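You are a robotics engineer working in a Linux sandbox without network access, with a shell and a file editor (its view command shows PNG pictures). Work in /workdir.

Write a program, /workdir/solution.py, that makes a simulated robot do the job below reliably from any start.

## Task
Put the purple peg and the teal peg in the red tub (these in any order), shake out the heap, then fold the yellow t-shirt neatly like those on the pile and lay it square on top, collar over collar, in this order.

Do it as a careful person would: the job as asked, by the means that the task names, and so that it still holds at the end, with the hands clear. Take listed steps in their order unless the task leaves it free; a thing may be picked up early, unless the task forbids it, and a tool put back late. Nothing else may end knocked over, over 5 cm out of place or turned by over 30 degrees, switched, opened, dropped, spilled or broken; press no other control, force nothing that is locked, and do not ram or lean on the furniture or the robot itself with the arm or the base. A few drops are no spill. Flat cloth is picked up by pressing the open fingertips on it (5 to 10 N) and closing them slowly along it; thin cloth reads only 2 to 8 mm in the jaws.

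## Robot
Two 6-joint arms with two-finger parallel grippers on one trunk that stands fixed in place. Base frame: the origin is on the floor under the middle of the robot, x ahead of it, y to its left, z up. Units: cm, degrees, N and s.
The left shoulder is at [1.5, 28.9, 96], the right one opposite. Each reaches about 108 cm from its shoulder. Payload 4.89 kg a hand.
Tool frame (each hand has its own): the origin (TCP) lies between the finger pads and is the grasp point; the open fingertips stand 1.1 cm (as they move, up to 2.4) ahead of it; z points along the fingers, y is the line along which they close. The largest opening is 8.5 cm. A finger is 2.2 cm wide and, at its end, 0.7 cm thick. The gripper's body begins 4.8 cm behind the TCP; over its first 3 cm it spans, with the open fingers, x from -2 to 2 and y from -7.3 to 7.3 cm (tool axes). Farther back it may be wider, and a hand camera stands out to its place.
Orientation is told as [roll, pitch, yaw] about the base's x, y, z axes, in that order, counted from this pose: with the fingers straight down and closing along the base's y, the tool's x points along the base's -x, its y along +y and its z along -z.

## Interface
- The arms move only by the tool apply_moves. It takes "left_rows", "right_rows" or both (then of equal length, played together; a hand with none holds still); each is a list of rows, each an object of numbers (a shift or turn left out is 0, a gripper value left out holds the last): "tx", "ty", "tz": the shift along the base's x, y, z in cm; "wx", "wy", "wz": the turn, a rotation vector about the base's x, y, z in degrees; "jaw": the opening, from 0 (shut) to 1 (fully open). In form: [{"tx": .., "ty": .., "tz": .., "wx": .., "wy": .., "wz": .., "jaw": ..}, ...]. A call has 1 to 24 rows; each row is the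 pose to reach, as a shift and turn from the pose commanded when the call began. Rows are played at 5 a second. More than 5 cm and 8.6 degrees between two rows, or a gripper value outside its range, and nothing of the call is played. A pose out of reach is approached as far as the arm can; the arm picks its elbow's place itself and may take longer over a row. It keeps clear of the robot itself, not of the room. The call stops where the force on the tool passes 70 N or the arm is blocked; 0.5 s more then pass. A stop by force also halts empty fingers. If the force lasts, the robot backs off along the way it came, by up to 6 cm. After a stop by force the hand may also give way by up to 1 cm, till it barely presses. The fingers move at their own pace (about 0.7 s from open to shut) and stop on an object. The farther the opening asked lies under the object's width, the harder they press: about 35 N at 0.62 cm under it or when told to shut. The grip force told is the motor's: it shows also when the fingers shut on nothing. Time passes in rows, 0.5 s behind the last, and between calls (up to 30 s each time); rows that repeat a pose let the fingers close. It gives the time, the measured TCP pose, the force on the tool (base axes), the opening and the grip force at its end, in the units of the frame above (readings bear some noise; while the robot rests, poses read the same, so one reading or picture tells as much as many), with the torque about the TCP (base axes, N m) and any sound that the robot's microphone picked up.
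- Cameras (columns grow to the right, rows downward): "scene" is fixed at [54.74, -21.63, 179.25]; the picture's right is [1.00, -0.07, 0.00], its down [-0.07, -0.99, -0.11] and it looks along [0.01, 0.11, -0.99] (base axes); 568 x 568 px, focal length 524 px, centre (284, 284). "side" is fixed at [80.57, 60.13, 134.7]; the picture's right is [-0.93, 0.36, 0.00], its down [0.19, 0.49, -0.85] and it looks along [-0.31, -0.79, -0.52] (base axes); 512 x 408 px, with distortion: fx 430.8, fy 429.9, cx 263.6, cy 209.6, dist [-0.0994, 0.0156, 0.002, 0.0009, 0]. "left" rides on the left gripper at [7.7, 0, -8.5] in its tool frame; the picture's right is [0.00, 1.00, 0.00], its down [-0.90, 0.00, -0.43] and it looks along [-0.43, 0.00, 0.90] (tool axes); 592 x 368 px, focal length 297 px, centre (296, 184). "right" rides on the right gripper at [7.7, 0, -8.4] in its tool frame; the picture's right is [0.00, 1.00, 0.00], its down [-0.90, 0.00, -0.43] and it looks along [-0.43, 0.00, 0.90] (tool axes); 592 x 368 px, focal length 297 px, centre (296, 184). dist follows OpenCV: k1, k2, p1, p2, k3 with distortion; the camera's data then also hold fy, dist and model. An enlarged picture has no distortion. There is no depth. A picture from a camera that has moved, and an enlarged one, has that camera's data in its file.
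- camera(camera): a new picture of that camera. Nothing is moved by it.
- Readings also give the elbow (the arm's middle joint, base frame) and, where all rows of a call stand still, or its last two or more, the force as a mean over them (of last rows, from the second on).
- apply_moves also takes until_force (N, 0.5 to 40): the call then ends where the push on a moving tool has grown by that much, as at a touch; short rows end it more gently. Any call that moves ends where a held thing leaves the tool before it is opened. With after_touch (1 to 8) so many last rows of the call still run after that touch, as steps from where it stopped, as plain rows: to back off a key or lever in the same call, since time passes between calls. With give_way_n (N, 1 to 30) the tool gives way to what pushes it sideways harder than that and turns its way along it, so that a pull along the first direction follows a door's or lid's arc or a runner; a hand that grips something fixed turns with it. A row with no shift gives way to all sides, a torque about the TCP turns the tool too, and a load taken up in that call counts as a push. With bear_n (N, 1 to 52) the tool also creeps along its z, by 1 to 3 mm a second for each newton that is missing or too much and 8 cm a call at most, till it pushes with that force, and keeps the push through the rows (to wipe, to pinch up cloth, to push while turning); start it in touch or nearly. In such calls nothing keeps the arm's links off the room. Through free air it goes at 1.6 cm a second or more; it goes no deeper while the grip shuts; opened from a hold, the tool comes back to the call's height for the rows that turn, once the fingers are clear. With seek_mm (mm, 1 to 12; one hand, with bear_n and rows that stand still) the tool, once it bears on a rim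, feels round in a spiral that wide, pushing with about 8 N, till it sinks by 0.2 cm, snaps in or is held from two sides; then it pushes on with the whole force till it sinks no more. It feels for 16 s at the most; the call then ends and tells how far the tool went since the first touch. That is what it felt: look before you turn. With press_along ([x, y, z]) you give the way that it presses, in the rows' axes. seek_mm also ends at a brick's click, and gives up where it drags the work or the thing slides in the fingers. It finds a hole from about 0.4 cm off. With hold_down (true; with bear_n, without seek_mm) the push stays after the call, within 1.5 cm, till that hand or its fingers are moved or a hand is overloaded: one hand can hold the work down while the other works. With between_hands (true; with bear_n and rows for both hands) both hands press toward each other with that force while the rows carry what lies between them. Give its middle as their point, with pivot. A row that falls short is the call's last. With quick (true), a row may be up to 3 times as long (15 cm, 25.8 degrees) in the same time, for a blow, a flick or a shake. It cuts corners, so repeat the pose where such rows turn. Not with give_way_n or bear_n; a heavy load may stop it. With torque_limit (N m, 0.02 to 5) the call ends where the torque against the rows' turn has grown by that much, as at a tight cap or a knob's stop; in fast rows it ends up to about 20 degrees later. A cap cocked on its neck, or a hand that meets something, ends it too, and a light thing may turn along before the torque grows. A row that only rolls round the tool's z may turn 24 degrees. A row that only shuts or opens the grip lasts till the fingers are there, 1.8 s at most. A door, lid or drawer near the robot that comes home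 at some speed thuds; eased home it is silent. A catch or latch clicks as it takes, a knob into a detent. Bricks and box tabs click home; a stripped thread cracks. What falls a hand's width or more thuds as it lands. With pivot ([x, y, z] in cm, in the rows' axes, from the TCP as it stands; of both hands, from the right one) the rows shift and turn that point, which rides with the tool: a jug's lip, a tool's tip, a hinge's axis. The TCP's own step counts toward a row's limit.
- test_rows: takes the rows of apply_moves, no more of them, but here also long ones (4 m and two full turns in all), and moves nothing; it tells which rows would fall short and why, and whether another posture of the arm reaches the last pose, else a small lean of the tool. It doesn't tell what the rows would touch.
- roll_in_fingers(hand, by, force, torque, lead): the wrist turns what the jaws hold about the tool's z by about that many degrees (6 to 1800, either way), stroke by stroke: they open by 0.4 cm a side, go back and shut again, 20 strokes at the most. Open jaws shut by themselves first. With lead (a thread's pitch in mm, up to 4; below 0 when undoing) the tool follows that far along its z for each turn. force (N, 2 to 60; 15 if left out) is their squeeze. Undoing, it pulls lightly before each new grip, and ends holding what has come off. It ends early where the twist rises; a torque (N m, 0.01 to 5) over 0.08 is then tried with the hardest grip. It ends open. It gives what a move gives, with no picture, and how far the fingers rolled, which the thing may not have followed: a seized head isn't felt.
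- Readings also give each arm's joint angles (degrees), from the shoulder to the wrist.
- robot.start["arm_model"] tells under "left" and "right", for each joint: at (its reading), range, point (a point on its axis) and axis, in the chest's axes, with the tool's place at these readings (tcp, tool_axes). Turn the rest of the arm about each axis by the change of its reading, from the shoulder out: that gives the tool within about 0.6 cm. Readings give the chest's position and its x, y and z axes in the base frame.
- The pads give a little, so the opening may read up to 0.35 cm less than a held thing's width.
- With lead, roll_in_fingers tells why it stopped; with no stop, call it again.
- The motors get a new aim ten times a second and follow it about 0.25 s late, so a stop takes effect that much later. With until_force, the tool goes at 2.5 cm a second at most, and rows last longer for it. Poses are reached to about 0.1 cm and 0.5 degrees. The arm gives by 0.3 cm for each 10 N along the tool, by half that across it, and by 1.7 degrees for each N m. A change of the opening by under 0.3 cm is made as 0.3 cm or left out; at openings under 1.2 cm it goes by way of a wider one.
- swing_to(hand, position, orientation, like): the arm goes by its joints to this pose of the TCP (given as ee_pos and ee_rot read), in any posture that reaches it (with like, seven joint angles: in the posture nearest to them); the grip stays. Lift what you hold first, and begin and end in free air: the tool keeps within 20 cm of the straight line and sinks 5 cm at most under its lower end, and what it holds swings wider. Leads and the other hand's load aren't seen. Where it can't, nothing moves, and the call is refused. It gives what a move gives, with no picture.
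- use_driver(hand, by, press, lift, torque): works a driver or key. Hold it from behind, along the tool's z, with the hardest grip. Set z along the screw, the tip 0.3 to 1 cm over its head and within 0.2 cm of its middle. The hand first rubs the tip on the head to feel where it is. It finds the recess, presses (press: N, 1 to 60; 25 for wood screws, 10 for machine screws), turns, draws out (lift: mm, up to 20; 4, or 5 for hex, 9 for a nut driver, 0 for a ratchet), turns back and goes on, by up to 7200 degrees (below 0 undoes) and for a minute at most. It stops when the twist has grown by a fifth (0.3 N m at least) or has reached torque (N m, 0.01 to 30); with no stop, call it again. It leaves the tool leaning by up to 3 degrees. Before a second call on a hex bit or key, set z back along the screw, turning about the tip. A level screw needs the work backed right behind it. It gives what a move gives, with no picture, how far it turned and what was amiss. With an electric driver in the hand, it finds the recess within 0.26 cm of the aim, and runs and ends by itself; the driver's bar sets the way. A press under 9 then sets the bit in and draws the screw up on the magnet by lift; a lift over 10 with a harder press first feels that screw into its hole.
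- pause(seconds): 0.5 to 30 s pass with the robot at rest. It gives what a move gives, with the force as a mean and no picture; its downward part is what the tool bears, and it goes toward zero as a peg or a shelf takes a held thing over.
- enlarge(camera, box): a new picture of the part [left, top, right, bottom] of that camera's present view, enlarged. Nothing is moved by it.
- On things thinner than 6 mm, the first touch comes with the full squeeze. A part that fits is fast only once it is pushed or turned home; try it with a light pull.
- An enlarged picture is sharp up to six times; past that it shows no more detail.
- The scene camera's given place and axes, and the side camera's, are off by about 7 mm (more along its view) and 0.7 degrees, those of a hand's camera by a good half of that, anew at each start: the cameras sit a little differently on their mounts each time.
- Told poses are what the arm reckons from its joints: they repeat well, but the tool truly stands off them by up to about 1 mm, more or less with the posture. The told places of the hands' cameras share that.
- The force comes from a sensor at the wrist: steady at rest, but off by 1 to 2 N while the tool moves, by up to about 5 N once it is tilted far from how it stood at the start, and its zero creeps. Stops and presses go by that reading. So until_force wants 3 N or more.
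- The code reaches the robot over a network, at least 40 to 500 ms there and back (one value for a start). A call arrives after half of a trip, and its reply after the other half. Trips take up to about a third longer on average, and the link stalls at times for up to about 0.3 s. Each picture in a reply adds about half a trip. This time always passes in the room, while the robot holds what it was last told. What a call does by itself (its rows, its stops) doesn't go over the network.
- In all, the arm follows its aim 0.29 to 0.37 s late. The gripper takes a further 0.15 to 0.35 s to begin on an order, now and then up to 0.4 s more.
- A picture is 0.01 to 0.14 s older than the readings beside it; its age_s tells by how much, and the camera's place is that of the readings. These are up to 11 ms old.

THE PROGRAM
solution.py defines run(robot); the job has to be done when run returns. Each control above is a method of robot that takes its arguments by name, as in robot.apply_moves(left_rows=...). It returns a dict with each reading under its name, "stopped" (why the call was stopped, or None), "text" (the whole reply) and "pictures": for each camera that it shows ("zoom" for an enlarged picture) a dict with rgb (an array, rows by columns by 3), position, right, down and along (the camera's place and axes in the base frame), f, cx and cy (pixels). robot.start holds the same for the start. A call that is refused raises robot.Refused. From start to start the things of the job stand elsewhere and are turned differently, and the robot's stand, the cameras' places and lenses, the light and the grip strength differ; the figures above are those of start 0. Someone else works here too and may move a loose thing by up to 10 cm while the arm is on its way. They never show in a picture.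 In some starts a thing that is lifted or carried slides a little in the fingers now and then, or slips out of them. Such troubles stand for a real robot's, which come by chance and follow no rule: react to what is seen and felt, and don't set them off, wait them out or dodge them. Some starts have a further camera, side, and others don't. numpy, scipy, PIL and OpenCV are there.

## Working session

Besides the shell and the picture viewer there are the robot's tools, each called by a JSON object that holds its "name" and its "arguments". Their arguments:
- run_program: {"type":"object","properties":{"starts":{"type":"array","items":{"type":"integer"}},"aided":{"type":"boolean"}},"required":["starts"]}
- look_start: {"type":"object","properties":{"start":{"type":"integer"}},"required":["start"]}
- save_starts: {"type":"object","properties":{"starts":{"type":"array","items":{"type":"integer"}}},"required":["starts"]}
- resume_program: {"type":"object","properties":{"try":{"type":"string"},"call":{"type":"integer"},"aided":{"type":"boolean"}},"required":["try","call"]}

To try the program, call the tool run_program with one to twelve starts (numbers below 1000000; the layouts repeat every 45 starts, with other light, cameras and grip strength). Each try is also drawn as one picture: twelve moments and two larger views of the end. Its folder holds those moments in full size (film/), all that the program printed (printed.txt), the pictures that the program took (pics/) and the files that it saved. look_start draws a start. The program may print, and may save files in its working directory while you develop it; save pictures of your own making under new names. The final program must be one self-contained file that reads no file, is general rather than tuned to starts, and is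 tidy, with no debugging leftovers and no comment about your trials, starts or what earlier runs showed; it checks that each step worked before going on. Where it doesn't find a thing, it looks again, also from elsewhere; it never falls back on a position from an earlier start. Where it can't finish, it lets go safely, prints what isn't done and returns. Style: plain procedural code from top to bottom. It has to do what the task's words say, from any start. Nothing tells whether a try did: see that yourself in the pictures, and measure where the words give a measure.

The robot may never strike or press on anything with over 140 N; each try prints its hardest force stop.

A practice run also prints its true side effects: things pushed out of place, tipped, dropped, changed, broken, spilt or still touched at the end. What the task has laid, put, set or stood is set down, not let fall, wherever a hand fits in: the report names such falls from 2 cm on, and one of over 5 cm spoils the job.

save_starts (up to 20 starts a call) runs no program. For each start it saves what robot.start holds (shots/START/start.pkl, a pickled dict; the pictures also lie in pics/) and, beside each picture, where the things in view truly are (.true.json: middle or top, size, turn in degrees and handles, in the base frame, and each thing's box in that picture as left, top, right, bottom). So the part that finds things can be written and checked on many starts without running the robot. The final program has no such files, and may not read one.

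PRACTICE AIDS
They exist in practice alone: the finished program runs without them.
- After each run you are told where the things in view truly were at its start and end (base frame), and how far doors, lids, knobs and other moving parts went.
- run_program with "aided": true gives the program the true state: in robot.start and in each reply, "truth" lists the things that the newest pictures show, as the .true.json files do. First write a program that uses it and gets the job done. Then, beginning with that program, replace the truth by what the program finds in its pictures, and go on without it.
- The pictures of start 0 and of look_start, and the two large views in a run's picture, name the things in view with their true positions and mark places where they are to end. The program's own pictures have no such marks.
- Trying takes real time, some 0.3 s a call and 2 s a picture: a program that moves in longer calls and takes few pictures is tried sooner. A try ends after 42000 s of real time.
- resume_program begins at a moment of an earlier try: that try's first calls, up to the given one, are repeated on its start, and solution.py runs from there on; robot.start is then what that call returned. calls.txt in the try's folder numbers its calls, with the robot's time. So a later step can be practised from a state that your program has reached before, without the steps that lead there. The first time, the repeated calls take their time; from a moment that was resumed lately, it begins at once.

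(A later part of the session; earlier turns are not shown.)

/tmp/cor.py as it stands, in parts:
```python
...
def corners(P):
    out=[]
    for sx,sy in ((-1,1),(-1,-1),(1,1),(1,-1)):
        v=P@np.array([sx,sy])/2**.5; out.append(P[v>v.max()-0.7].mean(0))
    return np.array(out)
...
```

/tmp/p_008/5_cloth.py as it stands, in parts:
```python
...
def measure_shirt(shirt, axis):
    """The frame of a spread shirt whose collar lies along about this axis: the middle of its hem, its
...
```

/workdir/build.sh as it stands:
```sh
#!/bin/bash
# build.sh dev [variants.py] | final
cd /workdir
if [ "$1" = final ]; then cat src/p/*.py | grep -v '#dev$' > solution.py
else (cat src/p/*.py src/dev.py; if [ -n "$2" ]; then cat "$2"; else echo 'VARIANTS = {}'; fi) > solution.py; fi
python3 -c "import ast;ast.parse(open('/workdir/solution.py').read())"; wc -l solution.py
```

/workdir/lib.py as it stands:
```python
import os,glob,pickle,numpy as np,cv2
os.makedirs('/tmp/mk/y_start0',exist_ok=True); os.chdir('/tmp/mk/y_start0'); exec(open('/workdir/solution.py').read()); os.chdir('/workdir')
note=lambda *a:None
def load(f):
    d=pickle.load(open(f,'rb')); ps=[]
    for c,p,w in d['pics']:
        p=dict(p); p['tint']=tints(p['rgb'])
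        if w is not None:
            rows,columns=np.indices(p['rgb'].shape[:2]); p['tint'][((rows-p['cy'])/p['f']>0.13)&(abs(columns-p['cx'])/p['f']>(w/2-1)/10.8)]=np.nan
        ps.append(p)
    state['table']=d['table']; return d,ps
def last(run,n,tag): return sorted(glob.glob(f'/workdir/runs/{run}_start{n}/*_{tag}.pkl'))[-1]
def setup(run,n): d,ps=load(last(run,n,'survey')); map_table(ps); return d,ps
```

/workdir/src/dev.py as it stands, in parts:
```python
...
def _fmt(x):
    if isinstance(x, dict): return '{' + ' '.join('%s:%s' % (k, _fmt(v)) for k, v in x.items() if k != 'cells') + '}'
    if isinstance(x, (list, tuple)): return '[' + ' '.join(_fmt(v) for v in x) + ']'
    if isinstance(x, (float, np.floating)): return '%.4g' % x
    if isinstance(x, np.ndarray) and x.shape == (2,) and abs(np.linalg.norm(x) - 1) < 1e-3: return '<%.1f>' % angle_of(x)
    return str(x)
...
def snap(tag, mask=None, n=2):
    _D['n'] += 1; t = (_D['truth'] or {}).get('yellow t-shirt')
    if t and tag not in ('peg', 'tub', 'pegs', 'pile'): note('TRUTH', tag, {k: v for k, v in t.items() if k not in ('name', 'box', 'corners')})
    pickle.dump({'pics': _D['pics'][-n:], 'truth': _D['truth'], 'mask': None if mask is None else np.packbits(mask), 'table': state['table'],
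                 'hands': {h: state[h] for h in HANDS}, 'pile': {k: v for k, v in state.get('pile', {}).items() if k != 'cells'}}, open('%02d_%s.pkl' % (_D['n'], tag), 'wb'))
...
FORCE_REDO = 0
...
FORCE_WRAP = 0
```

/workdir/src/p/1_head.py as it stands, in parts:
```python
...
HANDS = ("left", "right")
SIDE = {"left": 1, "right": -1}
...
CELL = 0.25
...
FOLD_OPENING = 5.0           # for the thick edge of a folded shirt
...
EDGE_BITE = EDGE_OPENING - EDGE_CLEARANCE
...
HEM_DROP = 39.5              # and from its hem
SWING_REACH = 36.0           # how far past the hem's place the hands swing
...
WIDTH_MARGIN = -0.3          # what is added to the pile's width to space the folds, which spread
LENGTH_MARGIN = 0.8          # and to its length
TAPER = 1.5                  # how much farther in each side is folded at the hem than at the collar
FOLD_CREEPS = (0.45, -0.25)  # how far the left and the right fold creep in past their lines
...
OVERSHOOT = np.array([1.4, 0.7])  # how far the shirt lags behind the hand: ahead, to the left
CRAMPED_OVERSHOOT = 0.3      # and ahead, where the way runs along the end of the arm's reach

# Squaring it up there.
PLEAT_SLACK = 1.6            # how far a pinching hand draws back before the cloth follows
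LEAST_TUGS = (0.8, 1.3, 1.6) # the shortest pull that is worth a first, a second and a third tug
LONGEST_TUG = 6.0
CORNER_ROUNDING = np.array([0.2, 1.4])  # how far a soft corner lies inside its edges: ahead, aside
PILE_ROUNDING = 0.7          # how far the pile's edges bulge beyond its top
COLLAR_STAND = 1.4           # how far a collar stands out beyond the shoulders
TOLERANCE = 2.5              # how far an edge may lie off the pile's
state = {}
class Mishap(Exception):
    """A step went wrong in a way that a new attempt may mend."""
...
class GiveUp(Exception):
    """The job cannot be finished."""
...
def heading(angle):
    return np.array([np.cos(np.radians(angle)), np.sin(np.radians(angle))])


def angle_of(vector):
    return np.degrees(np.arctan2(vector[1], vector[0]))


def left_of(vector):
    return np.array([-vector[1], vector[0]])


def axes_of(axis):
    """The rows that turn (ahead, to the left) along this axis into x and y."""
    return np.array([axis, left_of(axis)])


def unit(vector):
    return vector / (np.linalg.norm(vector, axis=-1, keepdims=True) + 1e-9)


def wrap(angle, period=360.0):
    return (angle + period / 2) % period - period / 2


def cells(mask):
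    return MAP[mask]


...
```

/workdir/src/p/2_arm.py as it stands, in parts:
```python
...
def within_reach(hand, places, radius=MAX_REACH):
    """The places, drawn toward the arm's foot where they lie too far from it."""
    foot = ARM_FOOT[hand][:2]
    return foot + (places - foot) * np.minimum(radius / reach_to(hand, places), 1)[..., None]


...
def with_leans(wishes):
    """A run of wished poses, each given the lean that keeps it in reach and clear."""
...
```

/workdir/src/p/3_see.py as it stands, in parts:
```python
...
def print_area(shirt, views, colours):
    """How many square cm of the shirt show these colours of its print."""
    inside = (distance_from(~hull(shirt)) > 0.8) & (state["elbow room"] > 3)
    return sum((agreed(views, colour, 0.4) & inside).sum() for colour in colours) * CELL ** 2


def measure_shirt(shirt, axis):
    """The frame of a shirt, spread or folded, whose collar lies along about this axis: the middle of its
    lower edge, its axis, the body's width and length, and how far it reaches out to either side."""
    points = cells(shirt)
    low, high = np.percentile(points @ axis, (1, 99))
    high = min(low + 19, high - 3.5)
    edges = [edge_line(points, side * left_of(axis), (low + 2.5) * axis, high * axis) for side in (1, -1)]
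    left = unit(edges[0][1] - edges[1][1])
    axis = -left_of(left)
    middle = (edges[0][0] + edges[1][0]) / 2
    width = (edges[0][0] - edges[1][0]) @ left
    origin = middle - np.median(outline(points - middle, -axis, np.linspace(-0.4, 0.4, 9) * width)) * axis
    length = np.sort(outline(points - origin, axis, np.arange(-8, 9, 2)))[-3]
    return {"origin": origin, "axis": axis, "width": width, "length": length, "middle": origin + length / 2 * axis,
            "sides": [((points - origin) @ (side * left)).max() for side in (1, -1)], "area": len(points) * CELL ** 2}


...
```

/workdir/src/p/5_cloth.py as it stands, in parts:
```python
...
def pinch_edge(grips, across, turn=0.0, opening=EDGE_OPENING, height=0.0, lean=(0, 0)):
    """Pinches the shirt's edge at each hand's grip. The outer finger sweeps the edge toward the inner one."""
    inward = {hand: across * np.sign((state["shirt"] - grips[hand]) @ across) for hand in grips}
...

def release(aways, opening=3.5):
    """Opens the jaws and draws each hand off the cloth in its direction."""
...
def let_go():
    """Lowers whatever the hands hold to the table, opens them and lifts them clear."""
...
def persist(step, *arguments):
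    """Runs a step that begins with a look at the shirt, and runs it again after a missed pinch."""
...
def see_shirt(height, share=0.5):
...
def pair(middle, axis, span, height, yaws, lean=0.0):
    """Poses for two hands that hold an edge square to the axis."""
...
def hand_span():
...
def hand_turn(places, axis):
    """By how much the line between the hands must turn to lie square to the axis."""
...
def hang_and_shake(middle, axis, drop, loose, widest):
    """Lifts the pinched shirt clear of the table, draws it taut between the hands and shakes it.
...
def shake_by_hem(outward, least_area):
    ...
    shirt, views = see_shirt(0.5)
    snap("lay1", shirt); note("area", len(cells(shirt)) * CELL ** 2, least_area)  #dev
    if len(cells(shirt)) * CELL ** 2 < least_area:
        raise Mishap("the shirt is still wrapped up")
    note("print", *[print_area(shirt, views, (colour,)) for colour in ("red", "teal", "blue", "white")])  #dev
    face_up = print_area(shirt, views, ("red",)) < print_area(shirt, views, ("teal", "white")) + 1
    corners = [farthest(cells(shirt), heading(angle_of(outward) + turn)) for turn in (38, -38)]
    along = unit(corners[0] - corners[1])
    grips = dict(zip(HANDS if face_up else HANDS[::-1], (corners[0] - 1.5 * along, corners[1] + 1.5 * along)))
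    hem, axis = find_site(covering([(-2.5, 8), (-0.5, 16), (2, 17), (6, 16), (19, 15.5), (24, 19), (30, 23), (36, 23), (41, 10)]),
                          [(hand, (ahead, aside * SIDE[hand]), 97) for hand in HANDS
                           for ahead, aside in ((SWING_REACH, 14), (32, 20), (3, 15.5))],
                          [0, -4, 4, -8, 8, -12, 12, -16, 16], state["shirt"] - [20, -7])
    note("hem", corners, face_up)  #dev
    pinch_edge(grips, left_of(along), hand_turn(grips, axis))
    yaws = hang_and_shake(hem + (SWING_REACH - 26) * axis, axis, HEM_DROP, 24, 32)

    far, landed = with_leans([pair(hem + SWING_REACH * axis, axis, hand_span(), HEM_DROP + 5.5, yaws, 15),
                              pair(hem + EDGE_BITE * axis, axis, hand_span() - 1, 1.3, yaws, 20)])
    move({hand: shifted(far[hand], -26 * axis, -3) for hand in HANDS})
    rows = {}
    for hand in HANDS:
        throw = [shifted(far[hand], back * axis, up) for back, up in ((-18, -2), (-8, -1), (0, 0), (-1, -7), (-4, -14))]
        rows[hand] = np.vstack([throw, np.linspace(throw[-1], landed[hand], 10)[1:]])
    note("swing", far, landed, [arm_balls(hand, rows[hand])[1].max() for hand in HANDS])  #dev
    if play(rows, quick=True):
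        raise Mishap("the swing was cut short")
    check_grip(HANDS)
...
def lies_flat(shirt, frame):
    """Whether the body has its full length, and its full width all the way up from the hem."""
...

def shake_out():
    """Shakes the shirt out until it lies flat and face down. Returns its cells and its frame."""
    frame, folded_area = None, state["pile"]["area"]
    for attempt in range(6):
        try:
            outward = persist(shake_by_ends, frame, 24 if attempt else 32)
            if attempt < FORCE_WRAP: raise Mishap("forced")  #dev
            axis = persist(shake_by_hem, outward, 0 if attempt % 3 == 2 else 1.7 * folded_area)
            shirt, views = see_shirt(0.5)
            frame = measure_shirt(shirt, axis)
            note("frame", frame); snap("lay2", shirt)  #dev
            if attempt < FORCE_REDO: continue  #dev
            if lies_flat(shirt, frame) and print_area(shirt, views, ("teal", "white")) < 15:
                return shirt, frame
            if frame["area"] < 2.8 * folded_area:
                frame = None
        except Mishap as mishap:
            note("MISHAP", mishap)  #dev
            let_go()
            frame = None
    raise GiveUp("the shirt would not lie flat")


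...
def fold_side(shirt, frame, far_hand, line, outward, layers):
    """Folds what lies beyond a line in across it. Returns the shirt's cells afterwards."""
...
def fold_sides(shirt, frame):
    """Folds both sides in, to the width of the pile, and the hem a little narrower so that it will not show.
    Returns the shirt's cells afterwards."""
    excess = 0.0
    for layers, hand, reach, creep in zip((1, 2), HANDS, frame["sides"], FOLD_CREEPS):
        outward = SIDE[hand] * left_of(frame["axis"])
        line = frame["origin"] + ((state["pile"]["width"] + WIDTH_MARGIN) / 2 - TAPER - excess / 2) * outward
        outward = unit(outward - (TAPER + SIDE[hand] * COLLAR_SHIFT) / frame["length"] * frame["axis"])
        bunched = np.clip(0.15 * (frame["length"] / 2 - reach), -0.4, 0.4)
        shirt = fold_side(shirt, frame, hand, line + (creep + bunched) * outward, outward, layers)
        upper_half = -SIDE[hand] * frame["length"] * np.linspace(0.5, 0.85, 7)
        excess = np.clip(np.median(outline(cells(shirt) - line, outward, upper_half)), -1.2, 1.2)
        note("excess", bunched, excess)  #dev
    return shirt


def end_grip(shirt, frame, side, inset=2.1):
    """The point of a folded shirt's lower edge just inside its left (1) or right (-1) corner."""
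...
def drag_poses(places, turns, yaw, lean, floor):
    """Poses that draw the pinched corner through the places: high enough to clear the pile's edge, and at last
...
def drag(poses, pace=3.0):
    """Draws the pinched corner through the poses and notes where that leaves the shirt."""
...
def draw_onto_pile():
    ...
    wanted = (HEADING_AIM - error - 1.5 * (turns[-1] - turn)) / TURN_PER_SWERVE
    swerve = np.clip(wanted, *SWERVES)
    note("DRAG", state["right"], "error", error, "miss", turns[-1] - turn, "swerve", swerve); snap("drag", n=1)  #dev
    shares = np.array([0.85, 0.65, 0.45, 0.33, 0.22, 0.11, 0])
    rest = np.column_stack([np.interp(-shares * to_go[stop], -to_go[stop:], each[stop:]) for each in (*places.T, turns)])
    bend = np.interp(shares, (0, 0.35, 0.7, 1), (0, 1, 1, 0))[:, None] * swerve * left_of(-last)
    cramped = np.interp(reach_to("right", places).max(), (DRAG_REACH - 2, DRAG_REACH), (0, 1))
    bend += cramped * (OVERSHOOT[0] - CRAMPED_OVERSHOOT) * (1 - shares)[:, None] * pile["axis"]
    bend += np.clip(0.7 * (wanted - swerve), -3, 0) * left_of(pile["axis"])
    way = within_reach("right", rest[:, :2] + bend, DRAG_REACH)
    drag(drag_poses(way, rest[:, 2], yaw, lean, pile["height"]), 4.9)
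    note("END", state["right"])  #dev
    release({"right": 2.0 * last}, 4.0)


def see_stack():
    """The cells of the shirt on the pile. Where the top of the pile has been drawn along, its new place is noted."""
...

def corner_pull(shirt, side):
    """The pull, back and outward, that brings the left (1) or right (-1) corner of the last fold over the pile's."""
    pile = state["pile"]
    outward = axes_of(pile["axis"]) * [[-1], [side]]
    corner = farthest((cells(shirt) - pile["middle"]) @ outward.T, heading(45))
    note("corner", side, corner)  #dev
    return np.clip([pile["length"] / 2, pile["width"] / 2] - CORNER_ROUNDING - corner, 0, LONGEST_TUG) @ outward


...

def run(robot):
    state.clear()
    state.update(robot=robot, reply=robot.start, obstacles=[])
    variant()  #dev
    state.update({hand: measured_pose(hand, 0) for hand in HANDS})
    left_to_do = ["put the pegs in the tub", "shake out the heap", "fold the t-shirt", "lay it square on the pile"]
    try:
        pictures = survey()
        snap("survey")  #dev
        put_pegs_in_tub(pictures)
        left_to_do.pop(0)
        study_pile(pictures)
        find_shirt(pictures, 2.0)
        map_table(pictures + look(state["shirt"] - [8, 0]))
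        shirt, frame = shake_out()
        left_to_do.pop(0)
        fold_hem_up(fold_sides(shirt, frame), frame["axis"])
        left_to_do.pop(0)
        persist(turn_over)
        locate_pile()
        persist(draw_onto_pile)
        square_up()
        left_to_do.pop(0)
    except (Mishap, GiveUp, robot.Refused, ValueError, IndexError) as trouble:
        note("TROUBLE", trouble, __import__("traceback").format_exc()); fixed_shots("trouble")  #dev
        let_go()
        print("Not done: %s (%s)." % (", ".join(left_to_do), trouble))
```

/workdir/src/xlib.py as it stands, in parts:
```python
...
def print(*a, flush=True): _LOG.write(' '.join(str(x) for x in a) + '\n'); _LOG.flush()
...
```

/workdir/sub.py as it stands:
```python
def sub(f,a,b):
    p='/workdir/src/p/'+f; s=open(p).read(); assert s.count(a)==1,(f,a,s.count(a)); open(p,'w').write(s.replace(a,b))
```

```bash
cd /workdir; for n in 497 498 506 514 516 520 524 525 526 528 529; do grep -E "^TRUTH (bundle|laid)" runs/021_start$n/log.txt | cut -c1-330 | sed "s/^/$n /" | tail -4; done | head -30; grep -h "^bundle" runs/021_start*/log.txt | cut -c1-140
```

```text
497 TRUTH bundle {centre:[90.1 -3.2 75.5] top_z:78.6 own_corners:[[99.9 -3.8 76.5] [96.2 -0.9 76.9] [92.8 -0.8 75.6] [92.5 -0.4 76.2]] lies_open:0.25 neck:[101.9 -3.9 74.2]}
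497 TRUTH bundle {centre:[77.1 -1.6 75.5] top_z:78 own_corners:[[69.8 2.6 74.9] [77.3 6.6 74.1] [75.8 3 74.6] [77.4 2.2 74.6]] lies_open:0.28 neck:[68.7 8.7 74.2]}
497 TRUTH laid {centre:[106.1 -41.1 79.6] top_z:82.4 own_corners:[[107.9 -31.1 78.5] [113.6 -37.6 78.6] [109.4 -37 78.7] [109.8 -39 79]] lies_open:0.29 neck:[113.2 -30.4 77.5]}
497 TRUTH laid {centre:[105.1 -41.8 79.5] top_z:82 own_corners:[[106.8 -32.2 78.7] [113 -37.7 78.6] [108.7 -37.3 78.7] [109 -39.2 79.1]] lies_open:0.28 neck:[110.8 -30.7 78.3]}
498 TRUTH bundle {centre:[86.5 -11.7 75.6] top_z:78.7 own_corners:[[95.6 -10.5 74.6] [95 -8.3 75.4] [87.6 -14.1 75.1] [87.3 -13.5 76.4]] lies_open:0.24 neck:[97.6 -12.5 74.2]}
498 TRUTH bundle {centre:[77.5 -6.6 75.6] top_z:78.4 own_corners:[[71.6 -1.4 74.5] [75.5 0.5 74.4] [74.2 -5.8 77.6] [74.1 -6.3 75.9]] lies_open:0.25 neck:[70.7 2.9 74.2]}
498 TRUTH laid {centre:[109.4 -50 79.5] top_z:82 own_corners:[[114.7 -42.1 78.8] [117 -47 79] [109.8 -46.2 81.2] [109.7 -45.9 79.5]] lies_open:0.25 neck:[118.5 -43.6 77.8]}
498 TRUTH laid {centre:[107.6 -50.2 79.5] top_z:82 own_corners:[[113.7 -42.3 78.9] [115.9 -47.2 79] [107.6 -46.7 81.2] [108 -46.1 79.7]] lies_open:0.25 neck:[116 -43.5 78.3]}
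506 TRUTH bundle {centre:[88.8 4.8 75.5] top_z:79 own_corners:[[96.9 7.3 75.4] [97 5.6 76.4] [93.9 1.6 75.1] [92.3 10.4 75.5]] lies_open:0.25 neck:[100.4 3.1 74.2]}
506 TRUTH bundle {centre:[82.8 8.4 75.8] top_z:78.7 own_corners:[[79.3 14.4 74.8] [81.4 13.6 74.4] [75.8 12.2 76.6] [84.9 14.9 75.3]] lies_open:0.25 neck:[73.3 16.8 74.2]}
506 TRUTH laid {centre:[109.4 -33.5 79.7] top_z:82.4 own_corners:[[114.7 -26.7 79.1] [115.2 -30.2 79] [111.6 -26.2 81.2] [117.2 -32.6 79.7]] lies_open:0.26 neck:[115.6 -22.7 78.3]}
506 TRUTH laid {centre:[107 -32.9 79.6] top_z:82.1 own_corners:[[113.5 -27.1 79.5] [114.3 -30.9 79] [109.8 -26 80.9] [115.1 -33.1 79.8]] lies_open:0.27 neck:[113.8 -22.7 78.3]}
514 TRUTH bundle {centre:[85.7 -6.8 75.4] top_z:78.4 own_corners:[[94.6 -6.2 75.7] [93.8 -4.4 76.4] [88.5 -8.9 75.3] [88.6 -2.1 75.2]] lies_open:0.26 neck:[97 -7.9 74.2]}
514 TRUTH bundle {centre:[73.4 -5.4 75.7] top_z:78.1 own_corners:[[67.8 -2 74.1] [73.8 1.8 74.2] [69.3 -3.5 76.9] [74.3 1 75.9]] lies_open:0.27 neck:[64.1 3.4 74.2]}
514 TRUTH laid {centre:[97.1 -48.1 79.6] top_z:82.2 own_corners:[[102.7 -40.9 78.5] [105.3 -47 79.6] [98.2 -44.5 81.1] [103.5 -48.5 80]] lies_open:0.27 neck:[105.7 -40.9 77]}
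514 TRUTH laid {centre:[95.2 -48.8 79.5] top_z:82 own_corners:[[100.7 -41.2 80.3] [103.7 -47.1 79.7] [95.4 -45.4 81.1] [101.9 -48.7 79.9]] lies_open:0.26 neck:[103.2 -40.9 78.7]}
516 TRUTH bundle {centre:[87.9 -2.4 75.5] top_z:78.4 own_corners:[[98.5 -0.6 75] [96.3 0.1 75.4] [89.9 -5 74.7] [89.2 1.4 75.5]] lies_open:0.25 neck:[99 -3.3 74.2]}
516 TRUTH bundle {centre:[78.9 1.6 75.6] top_z:78.3 own_corners:[[74 8.7 74.3] [76.8 8.7 74.5] [73.9 3.5 76.7] [80.1 5.8 76]] lies_open:0.26 neck:[70.9 9.8 74.2]}
516 TRUTH laid {centre:[101.1 -37.9 79.6] top_z:82.4 own_corners:[[105.5 -29.2 78.3] [107.2 -32.3 79.6] [100.3 -32.9 80.6] [105.7 -36.3 79.7]] lies_open:0.27 neck:[106.3 -27.4 78.2]}
516 TRUTH laid {centre:[99.7 -39.3 79.5] top_z:81.9 own_corners:[[104.2 -30.3 78.5] [106 -32.8 79.3] [98.1 -34.8 80.8] [104.2 -37.4 79.7]] lies_open:0.27 neck:[103.5 -28.7 78.4]}
520 TRUTH bundle {centre:[81.3 8.5 75.6] top_z:78.1 own_corners:[[77 12.8 74.1] [80.3 12.8 74.2] [74.9 12.5 75.6] [81.3 15.6 74.1]] lies_open:0.29 neck:[73 19.1 74.2]}
520 TRUTH laid {centre:[110.7 -36.4 79.5] top_z:82.2 own_corners:[[115.5 -28.6 78.3] [115.9 -34.8 78.8] [113.6 -30.5 80] [119.7 -31.9 78.2]] lies_open:0.28 neck:[119.1 -29 76]}
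520 TRUTH laid {centre:[106.6 -37.6 79.5] top_z:82.5 own_corners:[[112 -30.6 78.3] [113 -36.3 78.7] [109.5 -32 79.9] [115.9 -33.4 78.3]] lies_open:0.28 neck:[115.8 -29.3 78.3]}
520 TRUTH laid {centre:[106.7 -38.8 79.4] top_z:81.5 own_corners:[[111.7 -31.1 78.3] [112.9 -36.7 78.7] [109.1 -33.3 80] [115.7 -33.8 78.3]] lies_open:0.28 neck:[115.7 -30.5 78.3]}
524 TRUTH bundle {centre:[88.5 -10.7 75.6] top_z:80.2 own_corners:[[99 -13.9 74.4] [97.1 -6.8 74.6] [90 -5.4 78.5] [88.4 -9.4 74.7]] lies_open:0.25 neck:[99.9 -11.7 74.2]}
524 TRUTH bundle {centre:[80.7 -14.1 75.9] top_z:79.1 own_corners:[[72.6 -8.7 74.5] [80.1 -7.5 74.7] [85.8 -7.8 74.4] [79.5 -11.5 77.5]] lies_open:0.25 neck:[71.3 -7 74.2]}
524 TRUTH laid {centre:[112 -48.9 79.7] top_z:82 own_corners:[[113 -38.1 79.2] [116.9 -44.1 79.3] [121.6 -48.1 78.3] [113.8 -46.6 80.8]] lies_open:0.27 neck:[114.5 -37.4 78.1]}
524 TRUTH laid {centre:[110.1 -50.7 79.6] top_z:83 own_corners:[[109.2 -41 80.6] [116 -44.5 79.1] [121.5 -48.4 78.4] [110.9 -49.6 80.5]] lies_open:0.27 neck:[110.7 -40 80.7]}
525 TRUTH bundle {centre:[90 3.3 75.5] top_z:79 own_corners:[[99.3 5.3 76.2] [97.4 4.2 76.6] [91.6 7.9 76.1] [92.6 6.5 76.3]] lies_open:0.25 neck:[102 2 74.3]}
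525 TRUTH bundle {centre:[82.9 9.3 75.7] top_z:78.6 own_corners:[[77.4 14.9 74.2] [81.5 13.4 74.3] [84.2 14.8 75.5] [82.4 13.8 75.2]] lies_open:0.25 neck:[73.7 18.9 74.2]}
bundle {origin:[80.7 -4. ] axis:<2.2> width:17.33 length:21.37 middle:[91.4 -3.6] sides:[8.964 9.108] area:364}
bundle {origin:[ 83.5 -10. ] axis:<127.2> width:18.51 length:23.73 middle:[76.3 -0.5] sides:[9.855 9.827] area:427.3}
bundle {origin:[ 76.7 -12.2] axis:<3.1> width:15.97 length:21.38 middle:[ 87.4 -11.6] sides:[8.134 8.133] area:340.3}
bundle {origin:[ 83.5 -15.4] axis:<122.6> width:16.85 length:23.22 middle:[77.3 -5.6] sides:[8.688 8.852] area:382.3}
bundle {origin:[78.8  4.3] axis:<0.0> width:16.53 length:20.99 middle:[89.3  4.3] sides:[8.685 8.567] area:340}
bundle {origin:[89.2  0.6] axis:<130.8> width:16.71 length:22.96 middle:[81.7  9.3] sides:[9.119 9.054] area:378.8}
bundle {origin:[76.1 -7.2] axis:<-1.2> width:17.41 length:20.86 middle:[86.5 -7.4] sides:[9.109 8.995] area:360.1}
bundle {origin:[ 80.2 -13.4] axis:<131.5> width:18.32 length:23.12 middle:[72.5 -4.7] sides:[9.726 9.644] area:406.2}
bundle {origin:[78.7 -2. ] axis:<-3.3> width:17.68 length:20.82 middle:[89.1 -2.6] sides:[9.246 9.31] area:355.1}
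bundle {origin:[84.8 -5.9] axis:<130.8> width:18.11 length:21.49 middle:[77.8  2.2] sides:[9.815 9.949] area:381.7}
bundle {origin:[79.5  0.6] axis:<0.7> width:17.02 length:22.4 middle:[90.7  0.8] sides:[9.148 9.107] area:378.1}
bundle {origin:[87.7 -0.5] axis:<128.6> width:17.69 length:25.48 middle:[79.8  9.5] sides:[9.834 10.27] area:441.1}
bundle {origin:[ 79.4 -12.6] axis:<11.5> width:19.18 length:21.03 middle:[ 89.7 -10.5] sides:[11.08 10.17] area:383.4}
bundle {origin:[ 79.6 -12.6] axis:<7.0> width:17.54 length:20.82 middle:[ 89.9 -11.3] sides:[9.156 9.086] area:357.7}
bundle {origin:[ 87.5 -22.1] axis:<129.5> width:17.96 length:22.47 middle:[ 80.4 -13.4] sides:[9.926 9.539] area:384.6}
bundle {origin:[79.6  1.9] axis:<4.2> width:15.58 length:21.83 middle:[90.5  2.6] sides:[8.254 8.103] area:340.6}
bundle {origin:[88.9  0.7] axis:<128.1> width:15.52 length:24.38 middle:[81.4 10.3] sides:[8.273 8.187] area:373.6}
bundle {origin:[81.  -0.3] axis:<1.0> width:15.8 length:20.95 middle:[91.5 -0.1] sides:[8.057 8.056] area:332.5}
bundle {origin:[87.  -2.6] axis:<129.2> width:16.28 length:22.94 middle:[79.8  6.3] sides:[8.495 8.692] area:363.9}
bundle {origin:[79.2 -2.3] axis:<-2.1> width:16.64 length:20.88 middle:[89.7 -2.7] sides:[8.482 8.777] area:346.9}
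bundle {origin:[ 82.6 -12.4] axis:<131.7> width:16.75 length:22.56 middle:[75.1 -4. ] sides:[8.762 8.673] area:375.3}
bundle {origin:[ 78.5 -13.5] axis:<3.5> width:15.64 length:21.67 middle:[ 89.3 -12.8] sides:[8.42 8.967] area:338.6}
bundle {origin:[ 82.5 -22.8] axis:<125.7> width:16.03 length:23.56 middle:[ 75.6 -13.2] sides:[8.245 9.271] area:372.4}
```

```bash
cd /workdir; PYTHONPATH=/workdir python3 - <<'EOF'
from sub import sub
F='5_cloth.py'
# --- shake recovery
sub(F,'''    grips = dict(zip(HANDS if face_up else HANDS[::-1], (corners[0] - 1.5 * along, corners[1] + 1.5 * along)))
    hem, axis''','''    hem, axis''')
sub(F,'''    note("hem", corners, face_up)  #dev
    pinch_edge(grips, left_of(along), hand_turn(grips, axis))
    yaws = hang_and_shake(hem + (SWING_REACH - 26) * axis, axis, HEM_DROP, 24, 32)

    far, landed = with_leans([pair(hem + SWING_REACH * axis, axis, hand_span(), HEM_DROP + 5.5, yaws, 15),
                              pair(hem + EDGE_BITE * axis, axis, hand_span() - 1, 1.3, yaws, 20)])
''','''    for hands in (HANDS, HANDS[::-1]) if face_up else (HANDS[::-1], HANDS):
        grips = dict(zip(hands, (corners[0] - 1.5 * along, corners[1] + 1.5 * along)))
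        if abs(hand_turn(grips, axis)) < 125:
            break
    note("hem", corners, face_up, hands)  #dev
    pinch_edge(grips, left_of(along), hand_turn(grips, axis))
    yaws = hang_and_shake(hem + (SWING_REACH - 26) * axis, axis, HEM_DROP, 24, 32)

    span = min(hand_span(), 33)
    far, landed = with_leans([pair(hem + SWING_REACH * axis, axis, span, HEM_DROP + 5.5, yaws, 15),
                              pair(hem + EDGE_BITE * axis, axis, span - 1, 1.3, yaws, 20)])
''')
sub(F,'''def shake_out():
    """Shakes the shirt out until it lies flat and face down. Returns its cells and its frame."""
    frame, folded_area = None, state["pile"]["area"]
    for attempt in range(6):
        try:
            outward = persist(shake_by_ends, frame, 24 if attempt else 32)
            if attempt < FORCE_WRAP: raise Mishap("forced")  #dev
            axis = persist(shake_by_hem, outward, 0 if attempt % 3 == 2 else 1.7 * folded_area)
            shirt, views = see_shirt(0.5)
            frame = measure_shirt(shirt, axis)
            note("frame", frame); snap("lay2", shirt)  #dev
            if attempt < FORCE_REDO: continue  #dev
            if lies_flat(shirt, frame) and print_area(shirt, views, ("teal", "white")) < 15:
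                return shirt, frame
            if frame["area"] < 2.8 * folded_area:
                frame = None
        except Mishap as mishap:
            note("MISHAP", mishap)  #dev
            let_go()
            frame = None
''','''def stray_hem(shirt, axis):
    """The direction of a hem that has landed on another side than the edge that was held, or None.
    A hem is an end of the shirt that fills a rectangle of the body's width."""
    width, depth, likeness = 1.8 * state["pile"]["width"], 10.5, {}
    for angle in angle_of(axis) + np.arange(-120, 121, 3):
        ahead, aside = axes_of(heading(angle)) @ cells(shirt).T
        end = aside[ahead > ahead.max() - depth]
        inside = (abs(end - end.mean()) < width / 2).sum()
        likeness[angle] = inside / (width * depth / CELL ** 2 + len(end) - inside)
    best = max(likeness, key=likeness.get)
    note("stray hem", best, likeness[best])  #dev
    return heading(best) if likeness[best] > 0.865 else None


def shake_out():
    """Shakes the shirt out until it lies flat and face down. Returns its cells and its frame."""
    frame, hem, folded_area = None, None, state["pile"]["area"]
    for attempt in range(7):
        try:
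            if hem is None:
                hem = persist(shake_by_ends, frame, 0 if attempt else 32)
            if attempt < FORCE_WRAP: raise Mishap("forced")  #dev
            axis = persist(shake_by_hem, hem, 0 if attempt % 3 == 2 else 1.7 * folded_area)
            shirt, views = see_shirt(0.5)
            frame = measure_shirt(shirt, axis)
            note("frame", frame); snap("lay2", shirt)  #dev
            if attempt < FORCE_REDO: hem = None; continue  #dev
            if lies_flat(shirt, frame) and print_area(shirt, views, ("teal", "white")) < 15:
                return shirt, frame
            hem = stray_hem(shirt, axis)
            if frame["area"] < 2.8 * folded_area:
                frame = None
        except Mishap as mishap:
            note("MISHAP", mishap)  #dev
            let_go()
            frame, hem = None, None
''')
# --- folding
sub(F,'''    for layers, hand, reach, creep in zip((1, 2), HANDS, frame["sides"], FOLD_CREEPS):''','''    for layers, hand, creep in zip((1, 2), HANDS, FOLD_CREEPS):''')
sub(F,'''        bunched = np.clip(0.15 * (frame["length"] / 2 - reach), -0.4, 0.4)
        shirt = fold_side(shirt, frame, hand, line + (creep + bunched) * outward, outward, layers)''','''        shirt = fold_side(shirt, frame, hand, line + creep * outward, outward, layers)''')
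sub(F,'note("excess", bunched, excess)','note("excess", 0, excess)')
sub('1_head.py','LENGTH_MARGIN = 0.8 ','LENGTH_MARGIN = 0.4 ')
# --- drag end
sub(F,'''    bend += np.clip(0.7 * (wanted - swerve), -3, 0) * left_of(pile["axis"])
''','''    bend += np.clip(swerve - wanted, 0, 3.5) * ASKEW_SHIFT @ axes_of(pile["axis"])
''')
s=open('/workdir/src/p/'+F).read()
a=s.index('def corner_pull'); b=s.index('def run(robot)')
s=s[:a]+'''def laid_edges(shirt):
    """Where the laid shirt begins and ends, as (ahead, to the left) of the pile's middle."""
    pile = state["pile"]
    return np.percentile((cells(shirt) - pile["middle"]) @ axes_of(pile["axis"]).T, (0.3, 99.7), axis=0)


def best_tug(shirt):
    """The tug at the left (1) or right (-1) corner of the last fold that would set the laid shirt squarest
    on the pile, as (side, back, outward), or None if none is worth it."""
    axis = state["pile"]["axis"]
    skew = wrap(angle_of(measure_shirt(shirt, axis)["axis"]) - angle_of(axis))
    error = np.array([*laid_edges(shirt).mean(0), skew - USUAL_SKEW])
    costs = {None: ((error * ERROR_WEIGHTS) ** 2).sum() - LEAST_GAIN}
    for side in SIDE.values():
        for back in np.arange(1.2, 7.6, 0.2):
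            for outward in np.arange(-1, 6.6, 0.25):
                remaining = error + (back - PLEAT_SLACK, outward) @ TUG_EFFECT * (1, side, side)
                costs[side, back, outward] = ((remaining * ERROR_WEIGHTS) ** 2).sum() + 0.03 * back ** 2
    note("error", error, min(costs, key=costs.get), costs[None] + LEAST_GAIN, min(costs.values()))  #dev
    return min(costs, key=costs.get)


def tug_corner(shirt, side, back, outward):
    """Pinches a corner of the laid shirt's last fold and draws it out."""
    pile = state["pile"]
    laid = measure_shirt(shirt, pile["axis"])
    pinch_edge({"right": end_grip(shirt, laid, side, 2.3)}, laid["axis"], 0, FOLD_OPENING, pile["height"] + 0.35)
    held, way = state["right"], (-back, side * outward) @ axes_of(pile["axis"])
    places = within_reach("right", held[:2] + np.outer((0.4, 1), way))
    drag(drag_poses(places, (0, 0), held[3], held[4:6], pile["height"]), 1.5)
    note("TUG", side, np.array([back, outward]), held, state["right"])  #dev
    release({"right": 2.0 * unit(way)}, 4.0)


def square_up():
    """Tugs at the laid shirt while that helps to square it with the pile, and checks its edges."""
    shirt = see_stack()
    for _ in range(3):
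        tug = best_tug(shirt)
        if tug is None:
            break
        try:
            tug_corner(shirt, *tug)
        except Mishap as missed:
            note("MISSED", missed)  #dev
            let_go()
        shirt = see_stack()
    pile = state["pile"]
    misfit = abs(abs(laid_edges(shirt)) - [pile["length"] / 2, pile["width"] / 2] - PILE_ROUNDING).max()
    note("misfit", misfit, laid_edges(shirt).ravel())  #dev
    if misfit > TOLERANCE:
        raise GiveUp("an edge of the shirt lies %.1f cm off the pile's" % misfit)


'''+s[b:]
open('/workdir/src/p/'+F,'w').write(s)
H='1_head.py'
sub(H,'''CRAMPED_OVERSHOOT = 0.3      # and ahead, where the way runs along the end of the arm's reach
''','''CRAMPED_OVERSHOOT = 0.3      # and ahead, where the way runs along the end of the arm's reach
ASKEW_SHIFT = np.array([0.85, -1.25])  # how the goal is moved for each cm of bend that there is no room for
''')
sub(H,'''PLEAT_SLACK = 1.6            # how far a pinching hand draws back before the cloth follows
LEAST_TUGS = (0.8, 1.3, 1.6) # the shortest pull that is worth a first, a second and a third tug
LONGEST_TUG = 6.0
CORNER_ROUNDING = np.array([0.2, 1.4])  # how far a soft corner lies inside its edges: ahead, aside
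PILE_ROUNDING = 0.7 ''','''TUG_EFFECT = np.array([[-0.58, 0.28, 0.8],    # of each cm of a tug back at the left corner, and of each cm outward:
                       [-0.17, 0.21, -3.1]])  # how far the shirt moves ahead and to the left, and how it turns
PLEAT_SLACK = 0.4            # how far a pinching hand draws back before the cloth follows
ERROR_WEIGHTS = np.array([1, 1, 0.2])  # of these three errors
LEAST_GAIN = 1.0             # in the sum of their squares, that is worth a tug
USUAL_SKEW = 2.0             # of the sides of a shirt that lies square
PILE_ROUNDING = 0.9 ''')
EOF
grep -n '"sides"' src/p/*; ./build.sh dev; cat > /tmp/tug9.py <<'EOF'
exec(open('/workdir/lib.py').read())
note=lambda *a: print(*[_fmt(x) for x in a])
for d in pickle.load(open('/tmp/tugdata.pkl','rb')):
    state['pile']=d['pile']; m=np.unpackbits(d['mask']).reshape(480,600)>0; print(d['run'],d['n'],d['i'],(abs(laid_edges(m))-[d['pile']['length']/2,d['pile']['width']/2]-PILE_ROUNDING).ravel(),end=' '); best_tug(m)
EOF
python3 /tmp/tug9.py
```

```text
src/p/3_see.py:208:            "sides": [((points - origin) @ (side * left)).max() for side in (1, -1)], "area": len(points) * CELL ** 2}
1546 solution.py
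018 363 0 [ 1.2 -1.1 -1.   0.9] error [-1.1  1.   6.8] None 4.009 3.009
018 368 0 [ 0.   0.1  0.  -1.1] error [-0.  -0.6 -3.1] None 0.7141 -0.2859
018 369 0 [-1.8  0.3  0.3 -0.4] error [ 1.1 -0.4 -3.3] [1 2.2 -0.5] 1.77 0.1673
018 371 0 [ 0.5 -0.3 -0.3  1. ] error [-0.4  0.6  5.9] None 1.98 0.9799
018 373 0 [-0.6  0.1  0.3  0.1] error [ 0.4 -0.  -2.1] None 0.3509 -0.6491
018 376 0 [-0.1 -0.1  0.2 -0.8] error [ 0.2 -0.3 -3.6] None 0.6625 -0.3375
018 377 0 [-1.1 -0.1 -0.2 -0.6] error [ 0.4 -0.3  2.3] None 0.4789 -0.5211
018 380 0 [-1.8 -0.1  0.6 -0.6] error [ 1.2 -0.3 -3.3] [1 2.2 -0.5] 1.893 0.2085
018 385 0 [-1.1 -1.6  0.3  1. ] error [0.7 1.3 4.5] [-1 2.4 -0.5] 3.067 1.114
018 386 0 [-0.7 -1.3 -0.2  2. ] error [0.3 1.7 6.6] [-1 2.2 -1] 4.528 2.545
018 389 0 [ 1.  -1.4 -0.2  0. ] error [-0.6  0.7  0.8] None 0.8963 -0.1037
019 406 0 [ 0.4 -0.2 -0.3 -0.3] error [-0.4 -0.1 -1.6] None 0.2613 -0.7387
019 407 0 [-1.2 -0.3  0.8 -0.2] error [1.  0.  1.6] None 1.095 0.09501
019 408 0 [ 0.6 -2.1 -0.9  1.3] error [-0.8  1.7  7.3] [-1 1.2 -1] 5.539 4.449
019 409 0 [-1.3 -0.   1.8 -1.1] error [ 1.6 -0.5 -4.1] [1 3 -0.5] 3.377 0.3004
019 416 0 [ 0.5 -2.1  0.1  3.4] error [-0.2  2.7  7.2] [-1 2.4 -1] 9.528 7.568
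019 416 1 [ 0.3 -2.3 -2.   4.5] error [-1.1  3.4 10.7] [-1 1.8 -1] 17.41 15.28
019 420 0 [-0.3  0.8  0.4 -1.8] error [ 0.3 -1.3 -4. ] [1 2 -0.5] 2.402 1.3
019 424 0 [-1.  -0.4  0.9 -0.4] error [ 1.  -0.  -5.4] [1 2 -1] 2.069 0.248
019 426 0 [-0.2 -0.6 -1.2  0.1] error [-0.5  0.4 -0.4] None 0.3768 -0.6232
019 426 1 [-1.3 -0.3 -0.   1.7] error [ 0.6  1.  -0.5] [-1 1.6 0.75] 1.424 0.4095
019 431 0 [-0.2 -1.1 -0.5  1. ] error [-0.2  1.1  4.8] None 2.07 1.07
019 434 0 [-0.8  0.6  1.2 -1.2] error [ 1.  -0.9 -3. ] [1 2.4 -0.25] 2.172 0.3443
020 30 0 [-0.5 -0.8 -1.4  0.3] error [-0.4  0.6  9.3] [-1 1.2 -1] 3.927 2.093
020 31 0 [-0.2  0.7  0.9  1.1] error [ 0.5  0.2 -0.7] None 0.3656 -0.6344
020 32 0 [-1.1  1.6  1.1 -2.3] error [  1.1  -2.  -10.3] [1 3.8 -1] 9.397 3.292
020 33 0 [ 1.5 -1.5 -0.8  2.6] error [-1.1  2.  10.7] [-1 1.2 -1] 9.953 8.063
020 34 0 [-0.5  1.1 -0.5 -1.4] error [ 0.  -1.3 -4.2] None 2.309 1.309
020 453 0 [-1.   0.2 -0.5 -0.9] error [ 0.3 -0.5 -2.2] None 0.5592 -0.4408
020 461 0 [ 1.2 -2.1  0.1  3.1] error [-0.5  2.6 11.7] [-1 2.2 -1] 12.43 9.39
020 461 1 [ 0.7 -1.9  0.6  3.8] error [-0.1  2.9  7.6] [-1 2.6 -1] 10.66 8.001
020 463 0 [0.8 0.6 0.1 0.1] error [-0.3 -0.3 -5.1] None 1.227 0.227
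020 471 0 [ 0.9 -1.1 -0.3 -0.3] error [-0.6  0.4  0.8] None 0.5618 -0.4382
020 475 0 [-2.1  0.9  1.7  0.1] error [ 1.9 -0.4 -1. ] [1 3 0.25] 3.919 0.5394
020 476 0 [-0.2  0.2  0.2 -0.8] error [ 0.2 -0.5 -3.8] None 0.8703 -0.1297
020 479 0 [ 1.5  1.1  1.3 -1.8] error [-0.1 -1.5 -2.8] None 2.444 1.444
021 497 0 [-0.5  0.1  0.7  0.3] error [0.6 0.1 1.3] None 0.4862 -0.5138
021 497 1 [ 0.2 -0.4 -0.3  1.5] error [-0.2  0.9  2.3] None 1.145 0.145
021 498 0 [-1.3 -0.  -0.6 -1.3] error [ 0.4 -0.6 -2.2] None 0.7034 -0.2966
021 498 1 [ 0.2 -0.7 -1.6 -0.6] error [-0.9  0.1 -2.6] None 1.074 0.07362
021 506 0 [ 0.8  0.8 -0.5  1.5] error [-0.6  0.3 16.6] [1 1.2 4] 11.56 6.151
021 506 1 [ 2.  -2.  -2.4  1.9] error [-2.2  2.   3.9] None 9.476 8.476
021 514 0 [-0.7  0.8  0.2 -1.5] error [ 0.4 -1.2 -3.8] [1 2 -0.5] 2.087 0.987
021 514 1 [ 0.6 -0.3 -1.4 -0.1] error [-1.   0.1 -1.3] None 1.087 0.08671
021 516 0 [-0.1  0.3 -0.2  0.2] error [-0.1 -0.1 -2.5] None 0.2692 -0.7308
021 516 1 [ 1.3 -0.7 -2.4  1.3] error [-1.8  1.  -1.2] None 4.362 3.362
021 520 0 [-0.1  2.1  0.9 -1.8] error [ 0.5 -2.  -1. ] [1 2.2 0.5] 4.072 2.435
021 520 1 [ 3.   1.4 -1.3  0.4] error [-2.1 -0.5 -9.7] None 8.56 7.56
021 520 2 [ 2.9  1.9 -2.4 -0.2] error [-2.6 -1.1 -2.9] None 8.463 7.463
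021 524 0 [-1.3  1.6  1.4 -1. ] error [ 1.4 -1.3 -3.6] [1 3 -0.25] 4.031 0.669
021 524 1 [ 0.7  0.3 -0.8  1.4] error [-0.7  0.5 -0.9] None 0.8867 -0.1133
021 525 0 [ 2.3  1.5 -1.7  0.6] error [-2.  -0.4 17.7] [1 1.2 4.25] 16.63 11.51
021 525 1 [ 3.3 -1.4 -3.3  0.5] error [-3.3  1.   2.6] None 12.3 11.3
021 526 0 [-1.1 -0.3 -0.  -1.5] error [ 0.5 -0.6 -2.8] None 0.9369 -0.06314
021 526 1 [ 1.7 -0.8 -2.   0.1] error [-1.9  0.5 -4.2] None 4.506 3.506
021 526 2 [ 2.6 -0.5 -3.4 -0.9] error [-3.  -0.2 -1.6] None 8.988 7.988
021 528 0 [ 0.3 -0.5 -1.  -0.1] error [-0.6  0.2  8. ] [-1 1.2 -1] 2.997 1.678
021 528 1 [ 1.2 -1.8 -2.1  0.8] error [-1.7  1.3  2.8] None 4.693 3.693
021 529 0 [-4.6  1.   4.1 -3.7] error [ 4.4 -2.3 -3.4] [1 7.2 1] 24.93 1.71
021 529 1 [ 1.1 -0.5 -0.4 -1. ] error [-0.7 -0.3 -4.9] None 1.565 0.5647
021 529 2 [ 1.6 -0.5 -0.5 -1.3] error [-1.1 -0.4 -6.8] None 3.249 2.249
```

```bash
cd /workdir; PYTHONPATH=/workdir python3 - <<'EOF'
from sub import sub
sub('5_cloth.py','np.arange(-1, 6.6, 0.25)','np.arange(-0.3 * back, 6.6, 0.25)')
sub('3_see.py','''    lower edge, its axis, the body's width and length, and how far it reaches out to either side."""''','''    lower edge, its axis, and the body's width and length."""''')
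sub('3_see.py','''            "sides": [((points - origin) @ (side * left)).max() for side in (1, -1)], "area"''','''            "area"''')
EOF
./build.sh dev; cat mockall.sh; time ./mockall.sh 2>&1 | tail -30; cat build.sh; ls src
```

```text
1546 solution.py
cd /workdir; (python3 mock.py 0 1 2 3 4 5 6 7 8 9 > /tmp/a.txt 2>&1 & python3 mock.py 10 11 12 13 14 15 16 17 18 19 > /tmp/b.txt 2>&1; wait); cat /tmp/a.txt /tmp/b.txt | cut -c1-330
Not done: lay it square on the pile (an edge of the shirt lies 3.0 cm off the pile's).
start 5 sim 238 cpu 7.8 stage 8 {}
Not done: lay it square on the pile (an edge of the shirt lies 3.1 cm off the pile's).
start 6 sim 237 cpu 7.7 stage 8 {}
Not done: lay it square on the pile (an edge of the shirt lies 3.0 cm off the pile's).
start 7 sim 240 cpu 9.7 stage 8 {}
Not done: lay it square on the pile (an edge of the shirt lies 3.1 cm off the pile's).
start 8 sim 243 cpu 10.8 stage 8 {}
Not done: lay it square on the pile (an edge of the shirt lies 3.1 cm off the pile's).
start 9 sim 245 cpu 11.7 stage 8 {}
Not done: lay it square on the pile (an edge of the shirt lies 3.1 cm off the pile's).
start 10 sim 241 cpu 6.4 stage 8 {}
Not done: lay it square on the pile (an edge of the shirt lies 3.1 cm off the pile's).
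start 11 sim 244 cpu 6.8 stage 8 {}
Not done: lay it square on the pile (an edge of the shirt lies 3.1 cm off the pile's).
start 12 sim 241 cpu 7.4 stage 8 {('travel', 5): [1.1, 0.0, 0.0]}
Not done: lay it square on the pile (an edge of the shirt lies 3.1 cm off the pile's).
start 13 sim 239 cpu 9.2 stage 8 {}
Not done: lay it square on the pile (an edge of the shirt lies 3.1 cm off the pile's).
start 14 sim 238 cpu 7.3 stage 8 {}
Not done: lay it square on the pile (an edge of the shirt lies 3.1 cm off the pile's).
start 15 sim 246 cpu 7.8 stage 8 {('feel', 0): [0.0, 0.0, 1.2]}
Not done: lay it square on the pile (an edge of the shirt lies 3.1 cm off the pile's).
start 16 sim 246 cpu 9.9 stage 8 {}
Not done: lay it square on the pile (an edge of the shirt lies 3.1 cm off the pile's).
start 17 sim 240 cpu 9.0 stage 8 {}
Not done: lay it square on the pile (an edge of the shirt lies 3.1 cm off the pile's).
start 18 sim 243 cpu 10.6 stage 8 {}
Not done: lay it square on the pile (an edge of the shirt lies 3.1 cm off the pile's).
start 19 sim 242 cpu 11.8 stage 8 {}
#!/bin/bash
# build.sh dev [variants.py] | final
cd /workdir
if [ "$1" = final ]; then cat src/p/*.py | grep -v '#dev$' > solution.py
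else (cat src/p/*.py src/dev.py; if [ -n "$2" ]; then cat "$2"; else echo 'VARIANTS = {}'; fi) > solution.py; fi
python3 -c "import ast;ast.parse(open('/workdir/solution.py').read())"; wc -l solution.py
dev.py
e1.py
e2.py
e3.py
e4.py
p
v11.py
v12.py
v13.py
v14.py
v15.py
v16.py
v17.py
v18.py
v19.py
v8.py
xlib.py
real	1m32.642s
user	2m53.585s
sys	0m4.605s
```

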